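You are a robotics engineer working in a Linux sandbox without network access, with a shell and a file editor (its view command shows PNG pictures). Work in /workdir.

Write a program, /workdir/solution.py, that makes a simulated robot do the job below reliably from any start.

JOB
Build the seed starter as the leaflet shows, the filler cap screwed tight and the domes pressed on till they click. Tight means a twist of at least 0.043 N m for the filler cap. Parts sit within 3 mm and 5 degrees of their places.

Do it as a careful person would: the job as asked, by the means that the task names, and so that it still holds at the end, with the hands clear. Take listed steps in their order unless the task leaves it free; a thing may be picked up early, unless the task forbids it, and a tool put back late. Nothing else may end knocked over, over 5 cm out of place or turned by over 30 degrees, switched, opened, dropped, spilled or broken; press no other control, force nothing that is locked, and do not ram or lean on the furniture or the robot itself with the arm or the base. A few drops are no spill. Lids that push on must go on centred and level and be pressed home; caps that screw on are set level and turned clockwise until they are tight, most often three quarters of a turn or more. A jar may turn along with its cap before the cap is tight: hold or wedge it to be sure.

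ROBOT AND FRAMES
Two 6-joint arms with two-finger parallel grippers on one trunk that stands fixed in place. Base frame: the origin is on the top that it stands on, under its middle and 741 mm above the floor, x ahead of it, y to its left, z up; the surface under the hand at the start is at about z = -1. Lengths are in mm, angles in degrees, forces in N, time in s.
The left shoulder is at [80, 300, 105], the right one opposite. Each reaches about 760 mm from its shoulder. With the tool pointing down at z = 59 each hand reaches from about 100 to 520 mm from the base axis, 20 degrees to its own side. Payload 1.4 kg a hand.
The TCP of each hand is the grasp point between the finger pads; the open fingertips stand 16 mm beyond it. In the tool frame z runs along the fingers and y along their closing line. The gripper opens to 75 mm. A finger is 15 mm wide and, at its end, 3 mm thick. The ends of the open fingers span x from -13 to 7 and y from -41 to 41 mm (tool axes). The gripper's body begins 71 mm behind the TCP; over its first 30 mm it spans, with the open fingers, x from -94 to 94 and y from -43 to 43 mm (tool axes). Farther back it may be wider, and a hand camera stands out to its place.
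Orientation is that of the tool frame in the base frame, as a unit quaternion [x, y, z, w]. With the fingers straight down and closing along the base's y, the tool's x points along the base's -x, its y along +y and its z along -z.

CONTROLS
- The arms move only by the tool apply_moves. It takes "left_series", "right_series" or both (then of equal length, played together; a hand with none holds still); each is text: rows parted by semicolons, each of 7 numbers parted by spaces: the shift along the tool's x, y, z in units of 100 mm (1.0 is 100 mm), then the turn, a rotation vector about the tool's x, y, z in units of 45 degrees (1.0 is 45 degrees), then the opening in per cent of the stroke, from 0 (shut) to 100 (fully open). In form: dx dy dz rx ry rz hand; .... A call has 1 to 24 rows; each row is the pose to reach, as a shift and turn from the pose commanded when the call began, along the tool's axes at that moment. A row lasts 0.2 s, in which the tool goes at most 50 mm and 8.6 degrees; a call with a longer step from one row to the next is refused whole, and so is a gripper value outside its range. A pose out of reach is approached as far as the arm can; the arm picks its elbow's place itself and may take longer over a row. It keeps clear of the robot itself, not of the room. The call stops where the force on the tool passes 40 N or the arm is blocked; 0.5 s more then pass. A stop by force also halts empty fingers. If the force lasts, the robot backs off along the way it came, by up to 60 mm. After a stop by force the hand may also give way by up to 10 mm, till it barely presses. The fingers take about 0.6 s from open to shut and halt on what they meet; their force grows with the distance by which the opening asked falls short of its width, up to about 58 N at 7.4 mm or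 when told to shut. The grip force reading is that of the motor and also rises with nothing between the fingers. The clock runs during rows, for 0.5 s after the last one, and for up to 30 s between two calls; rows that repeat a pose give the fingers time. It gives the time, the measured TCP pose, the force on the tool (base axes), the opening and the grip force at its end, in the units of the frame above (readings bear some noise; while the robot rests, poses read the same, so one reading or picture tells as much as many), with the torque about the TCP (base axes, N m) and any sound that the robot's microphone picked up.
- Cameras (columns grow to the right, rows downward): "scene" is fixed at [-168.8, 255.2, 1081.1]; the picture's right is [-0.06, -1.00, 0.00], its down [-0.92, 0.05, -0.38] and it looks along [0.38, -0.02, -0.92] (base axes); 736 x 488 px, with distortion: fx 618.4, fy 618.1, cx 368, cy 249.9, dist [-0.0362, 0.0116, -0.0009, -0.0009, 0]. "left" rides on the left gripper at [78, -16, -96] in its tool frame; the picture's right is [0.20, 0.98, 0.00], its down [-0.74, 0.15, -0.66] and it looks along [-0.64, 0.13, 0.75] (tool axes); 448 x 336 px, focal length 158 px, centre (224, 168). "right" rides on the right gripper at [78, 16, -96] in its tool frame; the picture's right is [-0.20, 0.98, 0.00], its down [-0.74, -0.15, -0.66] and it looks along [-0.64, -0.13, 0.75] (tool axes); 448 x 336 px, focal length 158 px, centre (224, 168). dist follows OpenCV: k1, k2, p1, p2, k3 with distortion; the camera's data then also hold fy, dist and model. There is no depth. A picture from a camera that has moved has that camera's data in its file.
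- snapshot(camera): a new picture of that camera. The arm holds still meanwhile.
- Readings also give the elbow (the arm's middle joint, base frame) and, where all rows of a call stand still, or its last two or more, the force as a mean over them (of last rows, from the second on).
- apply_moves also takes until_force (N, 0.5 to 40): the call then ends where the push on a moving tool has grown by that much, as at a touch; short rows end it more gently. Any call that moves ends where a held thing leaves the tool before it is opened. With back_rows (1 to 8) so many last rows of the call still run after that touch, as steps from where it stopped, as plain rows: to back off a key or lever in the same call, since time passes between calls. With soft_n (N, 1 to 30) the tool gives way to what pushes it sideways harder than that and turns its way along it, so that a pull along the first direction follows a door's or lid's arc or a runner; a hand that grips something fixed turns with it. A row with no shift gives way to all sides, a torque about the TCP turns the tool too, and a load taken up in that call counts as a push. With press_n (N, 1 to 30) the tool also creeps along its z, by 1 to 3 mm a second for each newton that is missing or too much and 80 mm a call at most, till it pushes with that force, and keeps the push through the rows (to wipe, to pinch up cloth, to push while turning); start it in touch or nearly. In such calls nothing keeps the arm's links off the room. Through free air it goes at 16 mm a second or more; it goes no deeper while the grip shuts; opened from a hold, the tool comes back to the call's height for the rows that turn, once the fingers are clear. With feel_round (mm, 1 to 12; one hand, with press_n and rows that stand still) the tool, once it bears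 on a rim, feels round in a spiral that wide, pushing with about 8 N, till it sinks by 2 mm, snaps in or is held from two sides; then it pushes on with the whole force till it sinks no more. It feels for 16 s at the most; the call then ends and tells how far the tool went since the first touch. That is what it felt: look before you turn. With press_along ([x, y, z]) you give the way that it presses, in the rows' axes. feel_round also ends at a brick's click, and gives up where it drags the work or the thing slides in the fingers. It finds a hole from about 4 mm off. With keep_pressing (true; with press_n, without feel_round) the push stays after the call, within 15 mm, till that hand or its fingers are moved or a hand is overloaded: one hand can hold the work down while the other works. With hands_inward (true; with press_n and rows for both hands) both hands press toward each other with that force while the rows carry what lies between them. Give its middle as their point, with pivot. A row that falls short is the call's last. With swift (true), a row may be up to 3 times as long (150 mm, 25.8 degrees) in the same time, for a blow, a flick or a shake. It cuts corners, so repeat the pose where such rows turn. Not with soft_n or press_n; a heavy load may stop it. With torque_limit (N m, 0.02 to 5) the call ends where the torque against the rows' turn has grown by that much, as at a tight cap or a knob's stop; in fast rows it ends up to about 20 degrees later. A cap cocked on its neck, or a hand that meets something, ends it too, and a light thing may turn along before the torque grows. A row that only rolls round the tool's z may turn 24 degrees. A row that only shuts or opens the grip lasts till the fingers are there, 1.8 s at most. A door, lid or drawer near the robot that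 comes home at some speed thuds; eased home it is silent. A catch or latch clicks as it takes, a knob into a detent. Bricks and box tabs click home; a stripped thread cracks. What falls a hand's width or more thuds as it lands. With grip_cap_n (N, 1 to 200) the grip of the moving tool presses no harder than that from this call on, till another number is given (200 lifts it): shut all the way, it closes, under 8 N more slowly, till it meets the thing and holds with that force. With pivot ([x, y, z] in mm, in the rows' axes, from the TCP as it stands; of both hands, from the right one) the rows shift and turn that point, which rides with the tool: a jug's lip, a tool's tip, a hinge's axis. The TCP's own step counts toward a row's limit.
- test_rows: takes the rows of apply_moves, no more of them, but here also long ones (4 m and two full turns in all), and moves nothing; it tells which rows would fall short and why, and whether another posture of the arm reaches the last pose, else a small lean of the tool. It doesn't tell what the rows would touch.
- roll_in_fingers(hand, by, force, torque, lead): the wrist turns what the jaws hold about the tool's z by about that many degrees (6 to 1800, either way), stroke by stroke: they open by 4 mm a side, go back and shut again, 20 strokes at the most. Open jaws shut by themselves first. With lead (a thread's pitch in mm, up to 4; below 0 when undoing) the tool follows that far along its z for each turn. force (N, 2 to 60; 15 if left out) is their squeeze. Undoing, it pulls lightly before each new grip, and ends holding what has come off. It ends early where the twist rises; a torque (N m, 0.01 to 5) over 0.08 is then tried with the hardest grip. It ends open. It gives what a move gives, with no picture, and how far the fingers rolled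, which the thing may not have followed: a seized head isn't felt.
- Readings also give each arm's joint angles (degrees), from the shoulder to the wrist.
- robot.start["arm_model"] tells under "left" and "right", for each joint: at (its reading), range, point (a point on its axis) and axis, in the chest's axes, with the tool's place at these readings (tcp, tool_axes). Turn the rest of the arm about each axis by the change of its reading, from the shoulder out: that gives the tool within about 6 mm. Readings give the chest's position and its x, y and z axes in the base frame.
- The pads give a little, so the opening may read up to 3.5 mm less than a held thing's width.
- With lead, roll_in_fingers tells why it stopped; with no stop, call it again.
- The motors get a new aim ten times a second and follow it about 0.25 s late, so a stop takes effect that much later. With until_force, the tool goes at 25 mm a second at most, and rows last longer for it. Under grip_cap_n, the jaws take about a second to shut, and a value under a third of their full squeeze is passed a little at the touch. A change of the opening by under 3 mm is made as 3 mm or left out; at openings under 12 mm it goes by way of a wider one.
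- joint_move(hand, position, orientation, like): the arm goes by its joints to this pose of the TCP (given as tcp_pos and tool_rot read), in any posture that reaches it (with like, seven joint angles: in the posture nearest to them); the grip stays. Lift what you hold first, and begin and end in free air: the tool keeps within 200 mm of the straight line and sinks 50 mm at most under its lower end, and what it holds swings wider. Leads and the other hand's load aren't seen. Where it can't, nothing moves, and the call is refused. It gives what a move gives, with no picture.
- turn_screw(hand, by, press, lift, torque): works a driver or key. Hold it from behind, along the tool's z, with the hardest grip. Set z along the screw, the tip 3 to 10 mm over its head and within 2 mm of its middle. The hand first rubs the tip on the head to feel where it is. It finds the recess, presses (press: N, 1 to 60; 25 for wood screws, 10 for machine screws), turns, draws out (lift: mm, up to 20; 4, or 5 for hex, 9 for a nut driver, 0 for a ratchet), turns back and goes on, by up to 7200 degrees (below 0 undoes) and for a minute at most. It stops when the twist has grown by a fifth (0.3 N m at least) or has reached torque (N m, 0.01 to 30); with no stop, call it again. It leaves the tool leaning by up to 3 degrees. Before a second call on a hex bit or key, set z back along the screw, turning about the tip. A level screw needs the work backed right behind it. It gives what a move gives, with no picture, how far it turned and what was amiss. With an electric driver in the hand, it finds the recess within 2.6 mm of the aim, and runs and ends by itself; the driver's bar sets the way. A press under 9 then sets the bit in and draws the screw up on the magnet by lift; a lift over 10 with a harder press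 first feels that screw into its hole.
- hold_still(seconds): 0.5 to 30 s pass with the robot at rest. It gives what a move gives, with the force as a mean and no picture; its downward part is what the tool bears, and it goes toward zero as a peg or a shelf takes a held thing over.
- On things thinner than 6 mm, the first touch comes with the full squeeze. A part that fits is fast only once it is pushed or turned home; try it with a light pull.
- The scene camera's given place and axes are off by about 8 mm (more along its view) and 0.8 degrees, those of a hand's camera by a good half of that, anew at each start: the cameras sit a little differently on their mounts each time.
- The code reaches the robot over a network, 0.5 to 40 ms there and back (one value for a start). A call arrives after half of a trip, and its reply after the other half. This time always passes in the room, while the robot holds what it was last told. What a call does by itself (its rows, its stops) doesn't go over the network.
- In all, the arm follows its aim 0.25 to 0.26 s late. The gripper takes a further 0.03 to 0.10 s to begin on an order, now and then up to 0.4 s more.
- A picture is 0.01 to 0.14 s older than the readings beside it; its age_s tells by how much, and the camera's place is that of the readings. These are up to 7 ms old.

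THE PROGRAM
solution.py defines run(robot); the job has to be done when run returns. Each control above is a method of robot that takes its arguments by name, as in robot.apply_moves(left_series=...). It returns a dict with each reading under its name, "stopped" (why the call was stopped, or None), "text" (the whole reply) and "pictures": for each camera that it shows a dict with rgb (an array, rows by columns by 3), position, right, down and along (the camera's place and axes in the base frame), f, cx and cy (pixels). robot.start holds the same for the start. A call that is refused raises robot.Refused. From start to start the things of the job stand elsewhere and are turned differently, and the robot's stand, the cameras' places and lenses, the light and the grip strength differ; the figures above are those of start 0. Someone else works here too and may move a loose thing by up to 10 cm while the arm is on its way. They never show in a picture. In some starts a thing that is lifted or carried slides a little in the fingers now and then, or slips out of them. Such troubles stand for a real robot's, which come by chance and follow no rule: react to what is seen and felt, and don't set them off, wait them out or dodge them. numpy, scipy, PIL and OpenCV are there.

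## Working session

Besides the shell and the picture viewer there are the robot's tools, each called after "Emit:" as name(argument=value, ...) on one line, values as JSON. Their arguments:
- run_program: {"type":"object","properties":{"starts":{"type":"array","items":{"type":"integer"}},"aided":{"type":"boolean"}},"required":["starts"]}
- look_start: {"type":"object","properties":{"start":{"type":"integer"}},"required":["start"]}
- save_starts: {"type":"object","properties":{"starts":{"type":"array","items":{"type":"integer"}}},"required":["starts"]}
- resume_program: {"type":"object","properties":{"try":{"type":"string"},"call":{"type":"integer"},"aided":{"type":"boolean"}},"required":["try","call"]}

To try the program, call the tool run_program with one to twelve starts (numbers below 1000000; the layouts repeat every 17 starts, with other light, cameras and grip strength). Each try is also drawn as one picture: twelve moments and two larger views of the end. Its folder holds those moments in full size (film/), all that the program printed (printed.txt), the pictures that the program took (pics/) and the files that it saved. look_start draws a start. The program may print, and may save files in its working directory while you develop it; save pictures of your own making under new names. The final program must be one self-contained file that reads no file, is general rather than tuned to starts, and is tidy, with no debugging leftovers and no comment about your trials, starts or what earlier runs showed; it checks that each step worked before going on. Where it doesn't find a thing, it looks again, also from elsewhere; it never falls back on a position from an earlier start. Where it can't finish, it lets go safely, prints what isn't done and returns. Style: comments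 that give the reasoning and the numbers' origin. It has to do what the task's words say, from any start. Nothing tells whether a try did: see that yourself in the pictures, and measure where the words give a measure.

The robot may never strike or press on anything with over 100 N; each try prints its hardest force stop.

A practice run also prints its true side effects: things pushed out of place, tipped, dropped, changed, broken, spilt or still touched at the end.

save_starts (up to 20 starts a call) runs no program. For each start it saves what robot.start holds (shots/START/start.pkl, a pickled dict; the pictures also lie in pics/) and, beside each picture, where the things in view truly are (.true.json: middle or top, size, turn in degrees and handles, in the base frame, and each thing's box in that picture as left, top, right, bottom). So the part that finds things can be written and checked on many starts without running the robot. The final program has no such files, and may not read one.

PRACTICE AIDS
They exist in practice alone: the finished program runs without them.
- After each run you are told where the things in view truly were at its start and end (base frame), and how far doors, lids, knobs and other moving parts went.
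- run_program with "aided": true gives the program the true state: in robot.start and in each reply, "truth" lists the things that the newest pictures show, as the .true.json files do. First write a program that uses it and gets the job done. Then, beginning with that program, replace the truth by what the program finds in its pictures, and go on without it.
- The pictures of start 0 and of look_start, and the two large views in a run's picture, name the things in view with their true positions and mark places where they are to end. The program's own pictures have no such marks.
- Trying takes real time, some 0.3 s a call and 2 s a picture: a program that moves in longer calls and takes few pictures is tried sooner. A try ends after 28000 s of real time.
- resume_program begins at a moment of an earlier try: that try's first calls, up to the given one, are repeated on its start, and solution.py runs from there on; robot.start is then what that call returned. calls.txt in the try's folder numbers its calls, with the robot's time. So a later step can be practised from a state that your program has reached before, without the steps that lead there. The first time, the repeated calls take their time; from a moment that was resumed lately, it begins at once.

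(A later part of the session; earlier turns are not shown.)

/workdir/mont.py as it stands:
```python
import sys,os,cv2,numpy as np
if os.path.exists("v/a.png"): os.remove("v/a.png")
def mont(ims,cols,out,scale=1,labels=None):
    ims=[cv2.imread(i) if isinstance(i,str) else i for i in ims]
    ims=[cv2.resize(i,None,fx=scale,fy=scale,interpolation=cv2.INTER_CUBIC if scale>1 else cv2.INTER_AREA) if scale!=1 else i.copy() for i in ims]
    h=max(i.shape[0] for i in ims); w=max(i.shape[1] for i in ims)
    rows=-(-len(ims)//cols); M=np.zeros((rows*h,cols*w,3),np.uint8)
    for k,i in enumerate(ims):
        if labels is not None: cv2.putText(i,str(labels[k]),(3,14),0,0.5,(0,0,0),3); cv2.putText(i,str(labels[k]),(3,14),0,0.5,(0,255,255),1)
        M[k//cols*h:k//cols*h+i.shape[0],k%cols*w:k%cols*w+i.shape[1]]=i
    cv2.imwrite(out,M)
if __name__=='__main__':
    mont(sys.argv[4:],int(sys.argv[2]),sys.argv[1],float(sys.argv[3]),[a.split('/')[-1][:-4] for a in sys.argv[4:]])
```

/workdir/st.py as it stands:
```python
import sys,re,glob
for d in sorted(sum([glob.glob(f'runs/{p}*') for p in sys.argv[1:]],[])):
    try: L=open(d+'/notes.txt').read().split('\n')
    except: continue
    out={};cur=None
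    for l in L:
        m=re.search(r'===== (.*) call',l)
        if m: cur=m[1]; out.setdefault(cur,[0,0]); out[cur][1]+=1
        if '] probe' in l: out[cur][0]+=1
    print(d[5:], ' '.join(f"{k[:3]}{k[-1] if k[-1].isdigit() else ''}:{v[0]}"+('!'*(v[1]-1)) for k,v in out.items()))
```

Emit:
run_program(starts=[53,54,55,56,57,58,59,60,61,62,63,64], aided=true)

```text
start 53: the program ran to its end; ended at 783 s after 428 calls; force stops 0; side effects: none; picture: runs/035_start53/film.png
truly, at the start (base frame, mm): mini pump middle [179.0, 608.0, 35.0], turned -86.0 degrees; pod deck middle [205.0, 419.0, 19.0], turned -86.0 degrees; yellow pod basket middle [207.0, 234.0, 32.0], turned -86.0 degrees; peat pellet middle [302.0, 241.0, 32.0], turned -86.0 degrees; peat pellet middle [307.0, 175.0, 32.0], turned -86.0 degrees; orange pod basket middle [217.0, 102.0, 32.0], turned -86.0 degrees; peat pellet middle [312.0, 109.0, 32.0], turned -86.0 degrees; lamp mast middle [379.0, 623.0, 103.0], turned -86.0 degrees; lamp head middle [272.0, 708.0, 17.0], turned -176.0 degrees; filler cap middle [269.0, 615.0, 10.0], turned -86.0 degrees; pod dome middle [397.0, 248.0, 18.0], turned -86.0 degrees; pod dome middle [401.0, 182.0, 18.0], turned -86.0 degrees; pod dome middle [406.0, 116.0, 18.0], turned -86.0 degrees; planter tank middle [360.0, 431.0, 40.0], turned -86.0 degrees; potting board middle [293.0, 426.0, 19.0], turned -86.0 degrees; seed starter leaflet middle [562.0, 446.0, 126.0], turned -86.0 degrees
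truly, at the end (base frame, mm): pod deck middle [348.0, 430.0, 87.0], turned -86.0 degrees; yellow pod basket middle [340.0, 517.0, 70.0], turned -71.0 degrees; peat pellet middle [340.0, 516.0, 76.0], turned -45.0 degrees; purple pod basket middle [346.0, 455.0, 70.0], turned 49.0 degrees; peat pellet middle [346.0, 454.0, 76.0], turned -23.0 degrees; orange pod basket middle [350.0, 393.0, 70.0], turned 35.0 degrees; peat pellet middle [350.0, 392.0, 76.0], turned -21.0 degrees; lamp mast middle [413.0, 435.0, 133.0], turned -86.0 degrees; lamp head middle [373.0, 432.0, 221.0], turned -86.0 degrees; filler cap middle [355.0, 335.0, 98.0], turned 49.0 degrees; pod dome middle [340.0, 517.0, 107.0], turned 76.0 degrees; pod dome middle [346.0, 455.0, 107.0], turned 35.0 degrees; pod dome middle [350.0, 393.0, 107.0], turned 2.0 degrees; linen napkin middle [353.0, -92.0, 10.0], its own corners [[373.0, -76.0, -6.0], [397.0, -173.0, -3.0], [417.0, -166.0, 15.0], [356.0, 41.0, -6.0]], 28% lying open; guest tray leaflet middle [602.0, -103.0, 126.0], turned -86.0 degrees; planter tank middle [360.0, 431.0, 40.0], turned -86.0 degrees
The seed starter is built.
428 calls 126 pics 1209 s cpu 84

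start 54: the program ran to its end; ended at 840 s after 462 calls; force stops 0; side effects: none; picture: runs/035_start54/film.png
truly, at the start (base frame, mm): mini pump middle [167.0, 602.0, 30.0], turned -83.0 degrees; pod deck middle [200.0, 425.0, 15.0], turned -83.0 degrees; yellow pod basket middle [210.0, 249.0, 28.0], turned -83.0 degrees; peat pellet middle [300.0, 260.0, 27.0], turned -83.0 degrees; purple pod basket middle [218.0, 187.0, 28.0], turned -83.0 degrees; peat pellet middle [307.0, 198.0, 27.0], turned -83.0 degrees; orange pod basket middle [225.0, 125.0, 28.0], turned -83.0 degrees; peat pellet middle [315.0, 136.0, 27.0], turned -83.0 degrees; lamp head middle [251.0, 702.0, 13.0], turned -173.0 degrees; filler cap middle [252.0, 613.0, 7.0], turned -83.0 degrees; pod dome middle [389.0, 271.0, 14.0], turned -83.0 degrees; pod dome middle [397.0, 209.0, 14.0], turned -83.0 degrees; pod dome middle [404.0, 147.0, 14.0], turned -83.0 degrees; planter tank middle [346.0, 443.0, 35.0], turned -83.0 degrees; potting board middle [283.0, 435.0, 15.0], turned -83.0 degrees; seed starter leaflet middle [557.0, 442.0, 124.0], turned -83.0 degrees
truly, at the end (base frame, mm): pod deck middle [335.0, 441.0, 79.0], turned -83.0 degrees; yellow pod basket middle [324.0, 524.0, 64.0], turned 8.0 degrees; peat pellet middle [326.0, 524.0, 69.0], turned -37.0 degrees; purple pod basket middle [331.0, 465.0, 64.0], turned 52.0 degrees; peat pellet middle [330.0, 465.0, 69.0], turned -23.0 degrees; orange pod basket middle [338.0, 408.0, 64.0], turned 31.0 degrees; peat pellet middle [339.0, 409.0, 69.0], turned -24.0 degrees; lamp mast middle [397.0, 449.0, 123.0], turned -83.0 degrees; lamp head middle [359.0, 444.0, 207.0], turned -83.0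 degrees; filler cap middle [345.0, 352.0, 90.0], turned -58.0 degrees; pod dome middle [324.0, 524.0, 99.0], turned 83.0 degrees; pod dome middle [331.0, 465.0, 99.0], turned 70.0 degrees; pod dome middle [338.0, 408.0, 99.0], turned -96.0 degrees; linen napkin middle [367.0, -80.0, 8.0], its own corners [[387.0, -63.0, -8.0], [415.0, -158.0, -6.0], [435.0, -150.0, 12.0], [364.0, 54.0, -8.0]], 28% lying open; guest tray leaflet middle [616.0, -79.0, 124.0], turned -83.0 degrees; planter tank middle [346.0, 443.0, 35.0], turned -83.0 degrees
deck: the deck does not come to rest at its depth
The seed starter is built.
462 calls 128 pics 1302 s cpu 84

start 55: the program ran to its end; ended at 776 s after 425 calls; force stops 0; side effects: none; picture: runs/035_start55/film.png
truly, at the start (base frame, mm): mini pump middle [256.0, 523.0, 35.0], turned -96.0 degrees; pod deck middle [247.0, 333.0, 19.0], turned -96.0 degrees; yellow pod basket middle [215.0, 152.0, 33.0], turned -96.0 degrees; peat pellet middle [309.0, 142.0, 32.0], turned -96.0 degrees; purple pod basket middle [208.0, 87.0, 33.0], turned -96.0 degrees; peat pellet middle [302.0, 76.0, 32.0], turned -96.0 degrees; orange pod basket middle [201.0, 21.0, 33.0], turned -96.0 degrees; peat pellet middle [295.0, 11.0, 32.0], turned -96.0 degrees; lamp mast middle [453.0, 501.0, 103.0], turned -96.0 degrees; lamp head middle [365.0, 604.0, 17.0], turned 174.0 degrees; filler cap middle [345.0, 513.0, 11.0], turned -96.0 degrees; pod dome middle [403.0, 131.0, 19.0], turned -96.0 degrees; pod dome middle [396.0, 66.0, 19.0], turned -96.0 degrees; pod dome middle [389.0, 1.0, 19.0], turned -96.0 degrees; planter tank middle [400.0, 317.0, 41.0], turned -96.0 degrees; potting board middle [334.0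, 324.0, 20.0], turned -96.0 degrees
truly, at the end (base frame, mm): pod deck middle [388.0, 318.0, 87.0], turned -96.0 degrees; yellow pod basket middle [397.0, 406.0, 71.0], turned -17.0 degrees; peat pellet middle [397.0, 405.0, 76.0], turned -35.0 degrees; purple pod basket middle [390.0, 345.0, 71.0], turned 9.0 degrees; peat pellet middle [390.0, 344.0, 76.0], turned -48.0 degrees; orange pod basket middle [384.0, 283.0, 71.0], turned 23.0 degrees; peat pellet middle [385.0, 283.0, 76.0], turned -50.0 degrees; lamp mast middle [453.0, 311.0, 133.0], turned -96.0 degrees; lamp head middle [413.0, 315.0, 221.0], turned -96.0 degrees; filler cap middle [378.0, 224.0, 99.0], turned 115.0 degrees; pod dome middle [397.0, 406.0, 108.0], turned 50.0 degrees; pod dome middle [390.0, 345.0, 108.0], turned 23.0 degrees; pod dome middle [384.0, 283.0, 108.0], turned -112.0 degrees; guest tray leaflet middle [541.0, -252.0, 127.0], turned -96.0 degrees; linen napkin middle [298.0, -196.0, 11.0], its own corners [[321.0, -185.0, -5.0], [327.0, -283.0, -3.0], [348.0, -280.0, 15.0], [325.0, -66.0, -5.0]], 28% lying open; planter tank middle [400.0, 317.0, 41.0], turned -96.0 degrees
The seed starter is built.
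425 calls 125 pics 1209 s cpu 82

start 56: the program ran to its end; ended at 1083 s after 624 calls; force stops 0; side effects: none; picture: runs/035_start56/film.png
truly, at the start (base frame, mm): pod deck middle [173.0, 371.0, 23.0], turned -85.0 degrees; yellow pod basket middle [177.0, 194.0, 36.0], turned -85.0 degrees; peat pellet middle [267.0, 202.0, 35.0], turned -85.0 degrees; purple pod basket middle [182.0, 131.0, 36.0], turned -85.0 degrees; peat pellet middle [273.0, 139.0, 35.0], turned -85.0 degrees; orange pod basket middle [188.0, 69.0, 36.0], turned -85.0 degrees; peat pellet middle [278.0, 76.0, 35.0], turned -85.0 degrees; lamp mast middle [337.0, 567.0, 103.0], turned -85.0 degrees; lamp head middle [234.0, 648.0, 21.0], turned -175.0 degrees; filler cap middle [232.0, 558.0, 15.0], turned -85.0 degrees; pod dome middle [358.0, 209.0, 22.0], turned -85.0 degrees; pod dome middle [363.0, 147.0, 22.0], turned -85.0 degrees; pod dome middle [368.0, 84.0, 22.0], turned -85.0 degrees; planter tank middle [321.0, 384.0, 43.0], turned -85.0 degrees; seed starter leaflet middle [521.0, 427.0, 132.0], turned -85.0 degrees; potting board middle [257.0, 378.0, 23.0], turned -85.0 degrees
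truly, at the end (base frame, mm): pod deck middle [309.0, 382.0, 88.0], turned -85.0 degrees; yellow pod basket middle [301.0, 467.0, 72.0], turned 50.0 degrees; peat pellet middle [301.0, 466.0, 77.0], turned -40.0 degrees; purple pod basket middle [306.0, 406.0, 72.0], turned 20.0 degrees; peat pellet middle [305.0, 405.0, 77.0], turned -27.0 degrees; orange pod basket middle [311.0, 348.0, 72.0], turned 50.0 degrees; peat pellet middle [310.0, 347.0, 77.0], turned -41.0 degrees; lamp mast middle [372.0, 388.0, 132.0], turned -85.0 degrees; lamp head middle [333.0, 385.0, 216.0], turned -85.0 degrees; filler cap middle [317.0, 292.0, 99.0], turned 107.0 degrees; pod dome middle [301.0, 467.0, 108.0], turned 81.0 degrees; pod dome middle [306.0, 406.0, 108.0], turned -9.0 degrees; pod dome middle [311.0, 348.0, 108.0], turned -87.0 degrees; linen napkin middle [322.0, -139.0, 16.0], its own corners [[342.0, -123.0, 0.0], [367.0, -219.0, 2.0], [388.0, -212.0, 20.0], [324.0, -6.0, 0.0]], 28% lying open; guest tray leaflet middle [571.0, -147.0, 132.0], turned -85.0 degrees; planter tank middle [321.0, 383.0, 43.0], turned -85.0 degrees
pump: the pump does not come to rest at its depth
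pump: the pump does not come to rest at its depth
pump: the pump does not come to rest at its depth
The seed starter is built.
624 calls 164 pics 1653 s cpu 108

start 57: the program ran to its end; ended at 876 s after 497 calls; force stops 0; side effects: none; picture: runs/035_start57/film.png
truly, at the start (base frame, mm): mini pump middle [207.0, 524.0, 32.0], turned -91.0 degrees; pod deck middle [215.0, 346.0, 17.0], turned -91.0 degrees; yellow pod basket middle [201.0, 173.0, 30.0], turned -91.0 degrees; peat pellet middle [290.0, 172.0, 29.0], turned -91.0 degrees; peat pellet middle [289.0, 110.0, 29.0], turned -91.0 degrees; orange pod basket middle [199.0, 50.0, 30.0], turned -91.0 degrees; lamp mast middle [394.0, 521.0, 96.0], turned -91.0 degrees; lamp head middle [302.0, 610.0, 15.0], turned 179.0 degrees; filler cap middle [291.0, 523.0, 9.0], turned -91.0 degrees; pod dome middle [379.0, 170.0, 17.0], turned -91.0 degrees; pod dome middle [378.0, 108.0, 17.0], turned -91.0 degrees; pod dome middle [377.0, 47.0, 17.0], turned -91.0 degrees; planter tank middle [360.0, 344.0, 37.0], turned -91.0 degrees; potting board middle [298.0, 345.0, 18.0], turned -91.0 degrees; guest tray leaflet middle [558.0, -209.0, 126.0], turned -91.0 degrees; linen napkin middle [311.0, -177.0, 10.0], its own corners [[332.0, -163.0, -6.0], [348.0, -261.0, -3.0], [368.0, -255.0, 15.0], [325.0, -44.0, -6.0]], 28% lying open
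truly, at the end (base frame, mm): pod deck middle [349.0, 343.0, 81.0], turned -91.0 degrees; yellow pod basket middle [350.0, 426.0, 65.0], turned -4.0 degrees; peat pellet middle [350.0, 425.0, 70.0], turned -22.0 degrees; purple pod basket middle [349.0, 367.0, 65.0], turned 29.0 degrees; peat pellet middle [348.0, 367.0, 70.0], turned -45.0 degrees; orange pod basket middle [348.0, 310.0, 65.0], turned 31.0 degrees; peat pellet middle [347.0, 310.0, 70.0], turned -45.0 degrees; lamp mast middle [410.0, 343.0, 124.0], turned -91.0 degrees; lamp head middle [373.0, 343.0, 206.0], turned -91.0 degrees; filler cap middle [347.0, 255.0, 92.0], turned 33.0 degrees; pod dome middle [350.0, 426.0, 100.0], turned 3.0 degrees; pod dome middle [349.0, 367.0, 100.0], turned -62.0 degrees; pod dome middle [348.0, 310.0, 100.0], turned -105.0 degrees; guest tray leaflet middle [558.0, -209.0, 126.0], turned -91.0 degrees; linen napkin middle [311.0, -177.0, 10.0], its own corners [[332.0, -163.0, -6.0], [348.0, -261.0, -3.0], [368.0, -255.0, 15.0], [325.0, -44.0, -6.0]], 28% lying open; planter tank middle [360.0, 344.0, 37.0], turned -91.0 degrees
The seed starter is built.
497 calls 133 pics 1386 s cpu 90

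start 58: the program ran to its end; ended at 869 s after 481 calls; force stops 0; side effects: none; picture: runs/035_start58/film.png
truly, at the start (base frame, mm): mini pump middle [173.0, 574.0, 40.0], turned -89.0 degrees; pod deck middle [189.0, 385.0, 24.0], turned -89.0 degrees; yellow pod basket middle [181.0, 201.0, 38.0], turned -89.0 degrees; peat pellet middle [275.0, 203.0, 37.0], turned -89.0 degrees; purple pod basket middle [182.0, 136.0, 38.0], turned -89.0 degrees; peat pellet middle [277.0, 138.0, 37.0], turned -89.0 degrees; orange pod basket middle [184.0, 70.0, 38.0], turned -89.0 degrees; peat pellet middle [278.0, 72.0, 37.0], turned -89.0 degrees; lamp mast middle [372.0, 578.0, 108.0], turned -89.0 degrees; lamp head middle [271.0, 669.0, 22.0], turned -179.0 degrees; filler cap middle [263.0, 576.0, 16.0], turned -89.0 degrees; pod dome middle [370.0, 205.0, 24.0], turned -89.0 degrees; pod dome middle [371.0, 140.0, 24.0], turned -89.0 degrees; pod dome middle [373.0, 74.0, 24.0], turned -89.0 degrees; planter tank middle [343.0, 389.0, 46.0], turned -89.0 degrees; potting board middle [277.0, 387.0, 25.0], turned -89.0 degrees
truly, at the end (base frame, mm): pod deck middle [331.0, 388.0, 92.0], turned -89.0 degrees; yellow pod basket middle [329.0, 475.0, 75.0], turned 31.0 degrees; peat pellet middle [329.0, 474.0, 81.0], turned -26.0 degrees; purple pod basket middle [330.0, 413.0, 75.0], turned 36.0 degrees; peat pellet middle [330.0, 413.0, 81.0], turned -37.0 degrees; orange pod basket middle [331.0, 352.0, 75.0], turned 31.0 degrees; peat pellet middle [332.0, 352.0, 81.0], turned -12.0 degrees; lamp mast middle [396.0, 389.0, 138.0], turned -89.0 degrees; lamp head middle [356.0, 388.0, 225.0], turned -89.0 degrees; filler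 cap middle [333.0, 293.0, 103.0], turned -14.0 degrees; pod dome middle [329.0, 475.0, 112.0], turned 62.0 degrees; pod dome middle [330.0, 413.0, 112.0], turned 34.0 degrees; pod dome middle [331.0, 352.0, 112.0], turned -89.0 degrees; guest tray leaflet middle [557.0, -157.0, 132.0], turned -89.0 degrees; linen napkin middle [308.0, -133.0, 16.0], its own corners [[330.0, -119.0, 0.0], [349.0, -216.0, 2.0], [369.0, -210.0, 20.0], [318.0, 0.0, 0.0]], 28% lying open; planter tank middle [343.0, 389.0, 46.0], turned -89.0 degrees
The seed starter is built.
481 calls 129 pics 1354 s cpu 86

start 59: the program ran to its end; ended at 965 s after 516 calls; force stops 0; side effects: none; picture: runs/035_start59/film.png
truly, at the start (base frame, mm): mini pump middle [210.0, 519.0, 35.0], turned -94.0 degrees; pod deck middle [207.0, 332.0, 19.0], turned -94.0 degrees; yellow pod basket middle [181.0, 152.0, 32.0], turned -94.0 degrees; peat pellet middle [274.0, 144.0, 32.0], turned -94.0 degrees; purple pod basket middle [176.0, 87.0, 32.0], turned -94.0 degrees; peat pellet middle [269.0, 80.0, 32.0], turned -94.0 degrees; orange pod basket middle [171.0, 22.0, 32.0], turned -94.0 degrees; peat pellet middle [264.0, 15.0, 32.0], turned -94.0 degrees; lamp mast middle [405.0, 503.0, 102.0], turned -94.0 degrees; lamp head middle [315.0, 602.0, 17.0], turned 176.0 degrees; filler cap middle [298.0, 512.0, 11.0], turned -94.0 degrees; pod dome middle [367.0, 137.0, 19.0], turned -94.0 degrees; pod dome middle [362.0, 73.0, 19.0], turned -94.0 degrees; pod dome middle [357.0, 8.0, 19.0], turned -94.0 degrees; planter tank middle [358.0, 320.0, 40.0], turned -94.0 degrees; guest tray leaflet middle [520.0, -245.0, 127.0], turned -94.0 degrees
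truly, at the end (base frame, mm): pod deck middle [347.0, 320.0, 86.0], turned -95.0 degrees; yellow pod basket middle [353.0, 407.0, 70.0], turned -20.0 degrees; peat pellet middle [353.0, 406.0, 75.0], turned -35.0 degrees; purple pod basket middle [349.0, 346.0, 70.0], turned 25.0 degrees; peat pellet middle [348.0, 347.0, 75.0], turned -38.0 degrees; orange pod basket middle [344.0, 284.0, 70.0], turned 29.0 degrees; peat pellet middle [346.0, 284.0, 75.0], turned -45.0 degrees; lamp mast middle [411.0, 315.0, 131.0], turned -94.0 degrees; lamp head middle [371.0, 319.0, 218.0], turned -94.0 degrees; filler cap middle [339.0, 227.0, 97.0], turned -65.0 degrees; pod dome middle [353.0, 407.0, 106.0], turned 36.0 degrees; pod dome middle [349.0, 346.0, 106.0], turned 35.0 degrees; pod dome middle [344.0, 284.0, 106.0], turned -80.0 degrees; guest tray leaflet middle [520.0, -245.0, 127.0], turned -94.0 degrees; linen napkin middle [273.0, -196.0, 11.0], its own corners [[296.0, -184.0, -5.0], [305.0, -282.0, -3.0], [326.0, -278.0, 15.0], [296.0, -65.0, -5.0]], 28% lying open; planter tank middle [358.0, 320.0, 40.0], turned -94.0 degrees
deck: it has slipped from the fingers
deck: the deck is not where it was
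The seed starter is built.
516 calls 140 pics 1517 s cpu 108

start 60: the program ran to its end; ended at 831 s after 460 calls; force stops 0; side effects: none; picture: runs/035_start60/film.png
truly, at the start (base frame, mm): mini pump middle [192.0, 511.0, 35.0], turned -89.0 degrees; pod deck middle [205.0, 334.0, 20.0], turned -89.0 degrees; yellow pod basket middle [196.0, 162.0, 33.0], turned -89.0 degrees; peat pellet middle [285.0, 163.0, 33.0], turned -89.0 degrees; purple pod basket middle [197.0, 100.0, 33.0], turned -89.0 degrees; peat pellet middle [286.0, 101.0, 33.0], turned -89.0 degrees; orange pod basket middle [198.0, 39.0, 33.0], turned -89.0 degrees; peat pellet middle [287.0, 40.0, 33.0], turned -89.0 degrees; lamp mast middle [378.0, 513.0, 99.0], turned -89.0 degrees; lamp head middle [284.0, 599.0, 19.0], turned -179.0 degrees; filler cap middle [275.0, 512.0, 12.0], turned -89.0 degrees; pod dome middle [373.0, 164.0, 20.0], turned -89.0 degrees; pod dome middle [374.0, 103.0, 20.0], turned -89.0 degrees; pod dome middle [375.0, 41.0, 20.0], turned -89.0 degrees; planter tank middle [349.0, 336.0, 40.0], turned -89.0 degrees; seed starter leaflet middle [547.0, 344.0, 130.0], turned -88.0 degrees
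truly, at the end (base frame, mm): pod deck middle [338.0, 336.0, 84.0], turned -89.0 degrees; yellow pod basket middle [337.0, 417.0, 68.0], turned 15.0 degrees; peat pellet middle [336.0, 417.0, 74.0], turned -33.0 degrees; purple pod basket middle [338.0, 360.0, 68.0], turned 30.0 degrees; peat pellet middle [337.0, 360.0, 74.0], turned -31.0 degrees; orange pod basket middle [338.0, 303.0, 68.0], turned -89.0 degrees; peat pellet middle [338.0, 304.0, 74.0], turned -39.0 degrees; lamp mast middle [399.0, 337.0, 127.0], turned -89.0 degrees; lamp head middle [362.0, 336.0, 209.0], turned -89.0 degrees; filler cap middle [339.0, 248.0, 95.0], turned 24.0 degrees; pod dome middle [337.0, 417.0, 103.0], turned 2.0 degrees; pod dome middle [338.0, 360.0, 103.0], turned -57.0 degrees; pod dome middle [338.0, 303.0, 103.0], turned -91.0 degrees; linen napkin middle [315.0, -186.0, 14.0], its own corners [[337.0, -171.0, -2.0], [355.0, -268.0, 0.0], [376.0, -263.0, 18.0], [326.0, -53.0, -2.0]], 28% lying open; guest tray leaflet middle [563.0, -211.0, 130.0], turned -89.0 degrees; planter tank middle [349.0, 336.0, 40.0], turned -89.0 degrees
The seed starter is built.
460 calls 132 pics 1312 s cpu 89

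start 61: the program ran to its end; ended at 822 s after 449 calls; force stops 0; side effects: none; picture: runs/035_start61/film.png
truly, at the start (base frame, mm): mini pump middle [188.0, 510.0, 31.0], turned -90.0 degrees; pod deck middle [198.0, 333.0, 16.0], turned -90.0 degrees; yellow pod basket middle [186.0, 161.0, 28.0], turned -90.0 degrees; peat pellet middle [275.0, 160.0, 28.0], turned -90.0 degrees; purple pod basket middle [186.0, 99.0, 28.0], turned -90.0 degrees; peat pellet middle [275.0, 99.0, 28.0], turned -90.0 degrees; orange pod basket middle [186.0, 38.0, 28.0], turned -90.0 degrees; peat pellet middle [274.0, 37.0, 28.0], turned -90.0 degrees; lamp mast middle [375.0, 510.0, 94.0], turned -90.0 degrees; lamp head middle [282.0, 597.0, 14.0], turned 180.0 degrees; pod dome middle [364.0, 160.0, 15.0], turned -90.0 degrees; pod dome middle [363.0, 98.0, 15.0], turned -90.0 degrees; pod dome middle [363.0, 37.0, 15.0], turned -90.0 degrees; planter tank middle [343.0, 333.0, 36.0], turned -90.0 degrees; seed starter leaflet middle [546.0, 336.0, 125.0], turned -90.0 degrees; guest tray leaflet middle [546.0, -219.0, 125.0], turned -90.0 degrees
truly, at the end (base frame, mm): pod deck middle [331.0, 332.0, 79.0], turned -90.0 degrees; yellow pod basket middle [331.0, 413.0, 64.0], turned 0.0 degrees; peat pellet middle [331.0, 413.0, 69.0], turned -32.0 degrees; purple pod basket middle [331.0, 356.0, 64.0], turned 30.0 degrees; peat pellet middle [331.0, 355.0, 69.0], turned -30.0 degrees; orange pod basket middle [331.0, 298.0, 64.0], turned 30.0 degrees; peat pellet middle [331.0, 297.0, 69.0], turned -43.0 degrees; lamp mast middle [393.0, 332.0, 122.0], turned -90.0 degrees; lamp head middle [355.0, 332.0, 204.0], turned -90.0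 degrees; filler cap middle [331.0, 243.0, 90.0], turned -36.0 degrees; pod dome middle [331.0, 413.0, 98.0], turned 1.0 degrees; pod dome middle [331.0, 356.0, 98.0], turned 46.0 degrees; pod dome middle [331.0, 298.0, 98.0], turned -91.0 degrees; guest tray leaflet middle [546.0, -219.0, 125.0], turned -90.0 degrees; linen napkin middle [299.0, -189.0, 9.0], its own corners [[321.0, -174.0, -7.0], [337.0, -272.0, -5.0], [358.0, -267.0, 13.0], [312.0, -56.0, -7.0]], 28% lying open; planter tank middle [343.0, 332.0, 36.0], turned -90.0 degrees
The seed starter is built.
449 calls 128 pics 1266 s cpu 86

start 62: the program ran to its end; ended at 901 s after 503 calls; force stops 0; side effects: none; picture: runs/035_start62/film.png
truly, at the start (base frame, mm): mini pump middle [166.0, 590.0, 35.0], turned -84.0 degrees; pod deck middle [198.0, 406.0, 19.0], turned -84.0 degrees; yellow pod basket middle [206.0, 225.0, 32.0], turned -84.0 degrees; peat pellet middle [298.0, 235.0, 32.0], turned -84.0 degrees; purple pod basket middle [213.0, 161.0, 32.0], turned -84.0 degrees; peat pellet middle [305.0, 171.0, 32.0], turned -84.0 degrees; orange pod basket middle [220.0, 97.0, 32.0], turned -84.0 degrees; peat pellet middle [312.0, 107.0, 32.0], turned -84.0 degrees; lamp mast middle [361.0, 611.0, 101.0], turned -84.0 degrees; lamp head middle [254.0, 691.0, 17.0], turned -174.0 degrees; pod dome middle [391.0, 245.0, 19.0], turned -84.0 degrees; pod dome middle [397.0, 181.0, 19.0], turned -84.0 degrees; pod dome middle [404.0, 116.0, 19.0], turned -84.0 degrees; planter tank middle [348.0, 422.0, 40.0], turned -84.0 degrees; potting board middle [284.0, 415.0, 20.0], turned -84.0 degrees; linen napkin middle [360.0, -101.0, 11.0], its own corners [[380.0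, -84.0, -5.0], [407.0, -179.0, -2.0], [427.0, -172.0, 16.0], [359.0, 33.0, -5.0]], 28% lying open
truly, at the end (base frame, mm): pod deck middle [337.0, 421.0, 86.0], turned -84.0 degrees; yellow pod basket middle [326.0, 505.0, 70.0], turned -99.0 degrees; peat pellet middle [326.0, 505.0, 75.0], turned -26.0 degrees; purple pod basket middle [334.0, 445.0, 70.0], turned 35.0 degrees; peat pellet middle [333.0, 446.0, 75.0], turned -39.0 degrees; orange pod basket middle [340.0, 385.0, 70.0], turned 35.0 degrees; peat pellet middle [339.0, 385.0, 75.0], turned -24.0 degrees; lamp mast middle [401.0, 428.0, 131.0], turned -84.0 degrees; lamp head middle [362.0, 424.0, 217.0], turned -84.0 degrees; filler cap middle [347.0, 328.0, 97.0], turned -55.0 degrees; pod dome middle [326.0, 505.0, 106.0], turned 86.0 degrees; pod dome middle [334.0, 445.0, 106.0], turned 65.0 degrees; pod dome middle [340.0, 385.0, 106.0], turned -98.0 degrees; linen napkin middle [360.0, -101.0, 11.0], its own corners [[380.0, -84.0, -5.0], [407.0, -179.0, -2.0], [427.0, -172.0, 16.0], [359.0, 33.0, -5.0]], 28% lying open; guest tray leaflet middle [610.0, -103.0, 127.0], turned -84.0 degrees; planter tank middle [349.0, 422.0, 40.0], turned -84.0 degrees
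pellet 1: it has slipped from the fingers
The seed starter is built.
503 calls 134 pics 1416 s cpu 91

start 63: the program ran to its end; ended at 697 s after 375 calls; force stops 0; side effects: none; picture: runs/035_start63/film.png
truly, at the start (base frame, mm): mini pump middle [188.0, 602.0, 36.0], turned -87.0 degrees; pod deck middle [210.0, 424.0, 21.0], turned -87.0 degrees; yellow pod basket middle [209.0, 249.0, 34.0], turned -87.0 degrees; peat pellet middle [298.0, 254.0, 34.0], turned -87.0 degrees; purple pod basket middle [212.0, 186.0, 34.0], turned -87.0 degrees; peat pellet middle [302.0, 192.0, 34.0], turned -87.0 degrees; peat pellet middle [305.0, 129.0, 34.0], turned -87.0 degrees; lamp mast middle [377.0, 613.0, 101.0], turned -87.0 degrees; lamp head middle [277.0, 696.0, 19.0], turned -177.0 degrees; filler cap middle [273.0, 607.0, 13.0], turned -87.0 degrees; pod dome middle [388.0, 259.0, 21.0], turned -87.0 degrees; pod dome middle [391.0, 197.0, 21.0], turned -87.0 degrees; pod dome middle [395.0, 134.0, 21.0], turned -87.0 degrees; planter tank middle [356.0, 432.0, 42.0], turned -87.0 degrees; potting board middle [293.0, 429.0, 22.0], turned -87.0 degrees; linen napkin middle [344.0, -91.0, 14.0], its own corners [[364.0, -75.0, -2.0], [387.0, -171.0, 1.0], [407.0, -165.0, 19.0], [349.0, 43.0, -2.0]], 28% lying open
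truly, at the end (base frame, mm): mini pump middle [349.0, 348.0, 42.0], turned -87.0 degrees; pod deck middle [345.0, 432.0, 86.0], turned -87.0 degrees; yellow pod basket middle [340.0, 516.0, 70.0], turned -146.0 degrees; peat pellet middle [298.0, 254.0, 34.0], turned -77.0 degrees; purple pod basket middle [189.0, 590.0, 25.0], turned -17.0 degrees; peat pellet middle [302.0, 192.0, 34.0], turned -87.0 degrees; orange pod basket middle [216.0, 124.0, 34.0], turned -87.0 degrees; lamp mast middle [377.0, 613.0, 101.0], turned -87.0 degrees; lamp head middle [277.0, 696.0, 19.0], turned -177.0 degrees; filler cap middle [350.0, 343.0, 97.0], turned -50.0 degrees; linen napkin middle [344.0, -91.0, 14.0], its own corners [[364.0, -75.0, -2.0], [387.0, -171.0, 1.0], [407.0, -165.0, 19.0], [349.0, 43.0, -2.0]], 28% lying open; guest tray leaflet middle [593.0, -105.0, 130.0], turned -87.0 degrees; planter tank middle [356.0, 432.0, 42.0], turned -87.0 degrees; potting board middle [293.0, 429.0, 22.0], turned -87.0 degrees; blue shorts middle [188.0, 1019.0, 24.0], its own corners (two of the hem, then the upper outer ends) [[110.0, 1042.0, -1.0], [286.0, 1060.0, -1.0], [178.0, 1014.0, 19.0], [167.0, 1043.0, 26.0]], the middle of its top edge [115.0, 1055.0, 22.0], 21% lying open; seed starter leaflet middle [553.0, 486.0, 130.0], turned -88.0 degrees
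purple basket: it has slipped from the fingers
purple basket: the fingers have closed to 42 mm, not 47 mm
purple basket: the purple basket does not go in
purple basket: the purple basket does not go in
purple basket: the purple basket is not where it was
purple basket: the purple basket is not where it was
Not fitted: purple basket, orange basket, pellet 1, pellet 2, pellet 3, dome 1, dome 2, dome 3, mast, lamp
375 calls 111 pics 1083 s cpu 147

start 64: the program ran to its end; ended at 888 s after 469 calls; force stops 0; side effects: none; picture: runs/035_start64/film.png
truly, at the start (base frame, mm): mini pump middle [182.0, 589.0, 38.0], turned -87.0 degrees; pod deck middle [204.0, 402.0, 22.0], turned -87.0 degrees; yellow pod basket middle [203.0, 219.0, 36.0], turned -87.0 degrees; peat pellet middle [297.0, 225.0, 35.0], turned -87.0 degrees; purple pod basket middle [207.0, 154.0, 36.0], turned -87.0 degrees; peat pellet middle [300.0, 160.0, 35.0], turned -87.0 degrees; orange pod basket middle [210.0, 89.0, 36.0], turned -87.0 degrees; peat pellet middle [304.0, 95.0, 35.0], turned -87.0 degrees; lamp mast middle [379.0, 600.0, 105.0], turned -87.0 degrees; lamp head middle [275.0, 686.0, 21.0], turned -177.0 degrees; filler cap middle [270.0, 594.0, 14.0], turned -87.0 degrees; pod dome middle [390.0, 230.0, 22.0], turned -87.0 degrees; pod dome middle [394.0, 165.0, 22.0], turned -87.0 degrees; pod dome middle [398.0, 100.0, 22.0], turned -87.0 degrees; planter tank middle [357.0, 411.0, 44.0], turned -87.0 degrees; potting board middle [291.0, 407.0, 23.0], turned -87.0 degrees
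truly, at the end (base frame, mm): pod deck middle [345.0, 410.0, 90.0], turned -87.0 degrees; purple pod basket middle [342.0, 435.0, 73.0], turned 17.0 degrees; orange pod basket middle [346.0, 375.0, 73.0], turned 35.0 degrees; peat pellet middle [346.0, 375.0, 79.0], turned -22.0 degrees; lamp mast middle [410.0, 414.0, 135.0], turned -87.0 degrees; lamp head middle [370.0, 411.0, 222.0], turned -87.0 degrees; filler cap middle [350.0, 316.0, 101.0], turned -56.0 degrees; pod dome middle [339.0, 495.0, 110.0], turned 62.0 degrees; pod dome middle [342.0, 435.0, 110.0], turned 64.0 degrees; pod dome middle [346.0, 375.0, 110.0], turned -121.0 degrees; linen napkin middle [342.0, -112.0, 14.0], its own corners [[363.0, -96.0, -2.0], [385.0, -193.0, 1.0], [405.0, -186.0, 19.0], [347.0, 21.0, -2.0]], 28% lying open; guest tray leaflet middle [591.0, -127.0, 130.0], turned -87.0 degrees; planter tank middle [357.0, 411.0, 44.0], turned -87.0 degrees; potting board middle [291.0, 407.0, 23.0], turned -87.0 degrees; seed starter leaflet middle [562.0, 444.0, 130.0], turned -88.0 degrees
deck: it has slipped from the fingers
The seed starter is built.
469 calls 145 pics 1373 s cpu 129
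```

```bash
cd /workdir && python st.py 035 | cut -c5-; awk '/===== purple/{f=1} f' runs/035_start63/notes.txt | grep -v -E 'guess|settle|\] at ' | cut -c1-150 | sed 's/purple basket/pb/g; s/  */ /g' | awk 'NR<48 || !/look#/' | head -100
```

```text
start53 pum:1 dec:2 cap:1 yel:1 pur:1 ora:1 pel1:1 pel2:1 pel3:1 dom1:1 dom2:1 dom3:1 mas:1 lam:1
start54 pum:1 dec:2! cap:1 yel:1 pur:1 ora:1 pel1:1 pel2:1 pel3:1 dom1:1 dom2:1 dom3:1 mas:1 lam:1
start55 pum:1 dec:1 cap:1 yel:1 pur:1 ora:1 pel1:1 pel2:1 pel3:1 dom1:1 dom2:1 dom3:1 mas:3 lam:1
start56 pum:11!!! dec:1 cap:3 yel:1 pur:1 ora:1 pel1:1 pel2:1 pel3:1 dom1:1 dom2:1 dom3:1 mas:1 lam:1
start57 pum:1 dec:3 cap:3 yel:1 pur:1 ora:1 pel1:1 pel2:1 pel3:1 dom1:1 dom2:1 dom3:1 mas:1 lam:1
start58 pum:3 dec:1 cap:1 yel:1 pur:1 ora:1 pel1:1 pel2:1 pel3:1 dom1:1 dom2:1 dom3:1 mas:1 lam:1
start59 pum:1 dec:1!! cap:1 yel:1 pur:1 ora:1 pel1:1 pel2:1 pel3:1 dom1:1 dom2:1 dom3:1 mas:1 lam:1
start60 pum:2 dec:1 cap:1 yel:1 pur:1 ora:1 pel1:1 pel2:1 pel3:1 dom1:1 dom2:1 dom3:1 mas:1 lam:1
start61 pum:2 dec:1 cap:1 yel:1 pur:1 ora:1 pel1:1 pel2:1 pel3:1 dom1:1 dom2:1 dom3:1 mas:1 lam:1
start62 pum:1 dec:1 cap:3 yel:1 pur:1 ora:1 pel1:1! pel2:1 pel3:1 dom1:1 dom2:1 dom3:1 mas:1 lam:1
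start63 pum:1 dec:1 cap:2 yel:1 pur:16!!!!!
start64 pum:3 dec:1! cap:1 yel:1 pur:1 ora:1 pel1:1 pel2:1 pel3:1 dom1:1 dom2:1 dom3:1 mas:1 lam:1
[206] ===== pb call 206
[206] grip 40.81 [ 42.1 -7.8 126.1 62.7 89.2 -29. ]
[209] look#51 0.83 | err [ 2. -1.5 0.2] true 212 186 34 tilt 0 yaw -87
[211] look#52 0.84 | err [ 1.9 -1.5 0.2] true 212 186 34 tilt 0 yaw -87
[215] look#53 0.81 pb:148/0.68/0.85 | err [ 1.3 -1.3 -0.2] true 211 188 86 tilt 1 yaw -87
[215] in hand [ 0.2 0.2 -0.2 0.1 -0.2 -0.3] 45.40
[216] EXTRA apply_moves {'stopped': 'stopped in row 15 (left hand): the held thing left the tool; the commanded pose is now the measured one', 'stoppe
[216] pb: it has slipped from the fingers
[219] ===== pb call 219
[221] look#54 0.77
[221] sighted board [258.3 236.4 43.7] 28 62 False
[223] look#55 0.80
[223] sighted board [250.9 233.2 44.9] 0 61 True
[225] look#56 0.80
[225] sighted board [250.8 232.1 44.9] 0 62 True
[227] look#57 0.84 | err [-5.3 -5.5 3.1] true 260 233 48 tilt 27 yaw -63
[230] look#58 0.80 pb:116/0.41/0.90 | err [-5.2 -5.3 3. ] true 260 233 48 tilt 27 yaw -63
[230] grip 41.31 [ 19.9 -3.2 118.4 66.1 89.6 -4. ]
[232] look#59 0.81 | err [-5.4 -4.7 2.9] true 260 233 48 tilt 27 yaw -63
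[234] look#60 0.81 | err [-5.5 -4.5 2.8] true 260 233 48 tilt 27 yaw -63
[237] pb: the fingers have closed to 42 mm, not 47 mm
[239] ===== pb call 239
[241] look#61 0.84 | err [-5.5 -4.4 2.8] true 260 233 48 tilt 27 yaw -63
[244] look#62 0.79 pb:114/0.42/0.92 | err [-5.4 -4.4 2.8] true 260 233 48 tilt 27 yaw -63
[244] grip 40.98 [ 14.6 -4. 119.1 66.2 89.7 20.7]
[246] look#63 0.78 | err [-5.6 -4.4 2.8] true 260 233 48 tilt 27 yaw -63
[248] look#64 0.78 | err [-5.7 -4.5 2.8] true 260 233 48 tilt 27 yaw -63
[252] realign pb 0.76 0.00 1.01 [-2. -0.9 5.3 0.1 -2.9 -1.1]
[252] look#65 0.78 pb:148/0.51/0.96 | err [-5.6 -2.1 0.6] true 259 233 99 tilt 28 yaw -69
[252] in hand [-0.9 -0.7 0.2 -0. 0.1 0. ] 45.40
[254] look#66 0.77 pb:147/0.47/0.91 | err [-2.9 -7.1 0.7] true 345 465 129 tilt 30 yaw -11
[256] look#67 0.78 pb:147/0.48/0.91 | err [-2.8 -6.6 0.7] true 346 463 115 tilt 29 yaw -12
[258] look#68 0.78 pb:146/0.48/0.92 | err [-2.4 -6.9 1.2] true 346 463 106 tilt 28 yaw -11
[258] probe -1.14 [-1.8 -0.1 3.8]
[261] look#69 0.78 pb:146/0.49/0.91 | err [-2.2 -6.8 1. ] true 346 463 114 tilt 29 yaw -12
[263] realign pb 0.76 0.00 0.96 [ 1.4 2.6 -4. 4.5 -2.5 -1.1]
[263] look#70 0.77 pb:146/0.49/0.92 | err [-2.3 -6.5 0.7] true 347 463 107 tilt 28 yaw -12
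[263] probe -0.66 [-3.5 -2.9 0.5]
[266] realign pb 0.77 0.00 0.97 [ 0.3 1.8 -3.3 3.7 -0.9 -1. ]
[266] look#71 0.78 pb:146/0.51/0.92 | err [-2.9 -7.4 0.6] true 347 464 114 tilt 29 yaw -12
[268] look#72 0.79 pb:147/0.51/0.93 | err [-3. -7.3 0.2] true 346 462 107 tilt 32 yaw -12
[268] probe -1.20 [-2.5 -3.1 3.8]
[271] look#73 0.79 pb:147/0.51/0.92 | err [-3.6 -7.9 0.5] true 347 463 116 tilt 33 yaw -13
[273] look#74 0.78 pb:147/0.51/0.92 | err [-3.8 -8.5 0.8] true 346 462 106 tilt 34 yaw -13
[273] probe -1.60 [-0.6 -0.9 3.2]
[276] look#75 0.79 pb:147/0.52/0.92 | err [-3.5 -8.6 0.1] true 346 464 114 tilt 36 yaw -13
[278] look#76 0.79 pb:146/0.51/0.92 | err [-3.7 -8.2 -0.1] true 347 464 108 tilt 35 yaw -13
[278] probe -0.52 [-4.6 -4.2 1.9]
[283] probe -1.07 [-0.2 -0.4 4. ]
[288] probe 0.50 [-3.9 -4.7 0.3]
[293] probe -1.47 [-2.3 -1.3 5.4]
[294] pb: the pb does not go in
[295] ===== pb call 295
[301] probe -0.77 [-1.6 -1.8 3.8]
[306] probe -0.24 [-3.9 -3.9 -0.7]
[311] probe -0.10 [-3.3 -4.8 0.3]
[316] probe -0.84 [-1.5 -1. 4.7]
[321] probe -0.63 [-3.9 -4.3 0.8]
[326] probe -0.68 [-5.3 -4. -0.1]
[331] probe -0.46 [-0.5 -0.7 3.7]
[336] probe -2.39 [-2.6 -1.1 2.3]
[337] pb: the pb does not go in
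[344] ===== pb call 344
[349] grip 41.35 [-66.7 19.7 95.7 65. 91.2 2.2]
[351] realign pb 0.36 0.59 0.69 [-0.7 -7.2 -0.4 -0.2 0.1 -1.7]
[351] pb: the pb is not where it was
[353] ===== pb call 353
[355] sighted board [182. 583.8 36.7] 176 -58 False
[357] sighted board [182. 583.8 43.9] 172 -57 False
[359] sighted board [188.8 587.2 39.1] 150 -58 False
[361] sighted board [183.2 589.3 27.2] 157 -65 False
[363] sighted board [188. 590.4 29.7] 146 -71 False
[368] turn round 40.31 [200.2 568.7] -131.24 90.05 [ 7.6 -2. 39.9] 102.00
[371] pb: the pb is not where it was
```

```bash
cd /workdir && grep -E '^\[(221|223|225|355|357|359|361|363)\]' runs/035_start63/notes.txt | grep guess | awk '$NF>0.72' | sed 's/  */ /g' | cut -c1-100; python ov.py 035_start63 55 56 59 66 104 109 -z 1.0 -k 3
```

```text
[221] guess board 0 [253.3 231.8 0. ] -24 True 0.80
[221] guess board 180 [253.9 218. 52.1] 155 True 0.80
[221] guess board 0 [253.4 231.4 0. ] -24 True 0.79
[221] guess board 180 [254. 218. 52.1] 155 True 0.80
[221] guess board 0 [253.3 231.6 0. ] -24 True 0.79
[221] guess board 180 [253.9 217. 52.1] 155 True 0.80
[221] guess board 0 [253.3 231.6 0. ] -24 True 0.79
[221] guess board 180 [253.9 218. 52.1] 155 True 0.80
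[221] guess board 28 [269.3 241.7 20.7] -23 False 1.12
[221] guess board 26 [268.3 241.3 18.1] -23 False 1.09
[221] guess board 27 [268.4 243.2 23.3] -31 False 1.12
[223] guess deck 0 [341.9 399.9 23.6] -91 False 0.76
[223] guess board 26 [266.6 242.1 22.3] -21 False 1.15
[223] guess board 0 [254.2 229.4 0. ] -24 True 0.89
[223] guess board 180 [263.5 225.3 52.1] 155 True 0.77
[223] guess board 0 [254.1 229.4 0. ] -24 True 0.89
[223] guess board 180 [264.9 224.8 52.1] 155 True 0.76
[223] guess board 0 [250.9 233.2 18.9] -24 True 1.08
[223] guess board 180 [258.2 227. 71. ] 155 True 0.78
[223] guess board 0 [245.4 235.6 39.9] -24 True 0.81
[223] guess board 180 [252.4 232.4 92. ] 155 True 0.96
[223] guess board 160 [237.2 234.9 97.5] 153 False 1.25
[223] guess board 26 [265.8 242.8 21.2] -21 False 1.14
[223] guess board 6 [253.5 237.9 17.5] -22 False 1.07
[225] guess deck 4 [341.9 405.2 19.1] -82 False 0.74
[225] guess board 0 [250.8 232.1 18.9] -23 True 1.04
[225] guess board 0 [253.6 234. 0. ] -24 True 0.93
[225] guess board 180 [260.3 239.9 52.1] 155 True 0.74
[225] guess board 0 [253.6 234. 0. ] -24 True 0.93
[225] guess board 180 [260.8 251.3 52.1] 155 True 0.75
[225] guess board 0 [250.5 232.4 18.9] -24 True 1.03
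[225] guess board 180 [258.1 235.9 71. ] 155 True 0.81
[225] guess board 8 [256.6 234. 14. ] -20 False 1.05
[225] guess board 6 [254.5 232.7 21. ] -28 False 1.06
[225] guess board 19 [264.6 233.1 18.6] -22 False 1.12
[355] guess board 5 [180.4 585. -12.5] 39 False 0.79
[355] guess board 0 [179.7 578.1 -0.1] 38 True 0.73
[355] guess board 180 [182.5 586.7 52. ] -141 True 0.89
[355] guess board 180 [182.4 586.7 52. ] -141 True 0.89
[355] guess board 180 [182.5 586.6 52. ] -141 True 0.89
[355] guess board 180 [182.5 586.6 52. ] -141 True 0.89
[355] guess board 174 [184.2 586.2 60.3] -147 False 1.05
[355] guess board 175 [183.6 586.3 60. ] -142 False 1.05
[355] guess board 176 [183.3 584.8 62.6] -145 False 1.06
[357] guess board 7 [180.7 585.3 -5.4] 40 False 0.78
[357] guess board 172 [183.7 586.9 69.7] -143 False 1.07
[357] guess board 0 [180.2 579.7 -0.1] 38 True 0.75
[357] guess board 180 [182.1 585.7 52. ] -141 True 0.86
[357] guess board 0 [180.1 579.6 -0.1] 38 True 0.74
[357] guess board 180 [182.1 585.7 52. ] -141 True 0.87
[357] guess board 163 [186.2 593.7 58.1] -144 False 1.04
[357] guess board 166 [185.3 592.4 59.4] -140 False 1.06
[357] guess board 171 [184.1 587. 69.3] -143 False 1.07
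[359] guess board 167 [191. 585.4 61.9] -146 False 0.76
[359] guess board 150 [199.6 594.3 61.7] -144 False 0.97
[361] guess board 5 [180.8 583.4 -3.2] 40 False 0.77
[361] guess board 157 [189.3 597.1 51.2] -151 False 0.99
[361] guess board 0 [180.3 579.1 -0.2] 38 True 0.74
[361] guess board 180 [182.2 586.2 51.9] -141 True 0.85
[361] guess board 0 [180.9 579.7 -0.2] 38 True 0.74
[361] guess board 180 [182.1 585.7 51.9] -141 True 0.85
[361] guess board 166 [186.1 591.2 62.6] -145 False 1.07
[361] guess board 165 [186.6 591.5 62. ] -144 False 1.07
[361] guess board 164 [187.2 592.5 60.3] -154 False 1.05
[363] guess board 146 [199. 599.8 51.4] -157 False 0.98
[363] guess board 168 [172.5 579.8 42.9] -142 False 0.79
[363] guess board 22 [190.5 595.5 -18.7] 46 False 0.73
[363] guess board 140 [199.7 601.6 49.8] -156 False 1.00
```

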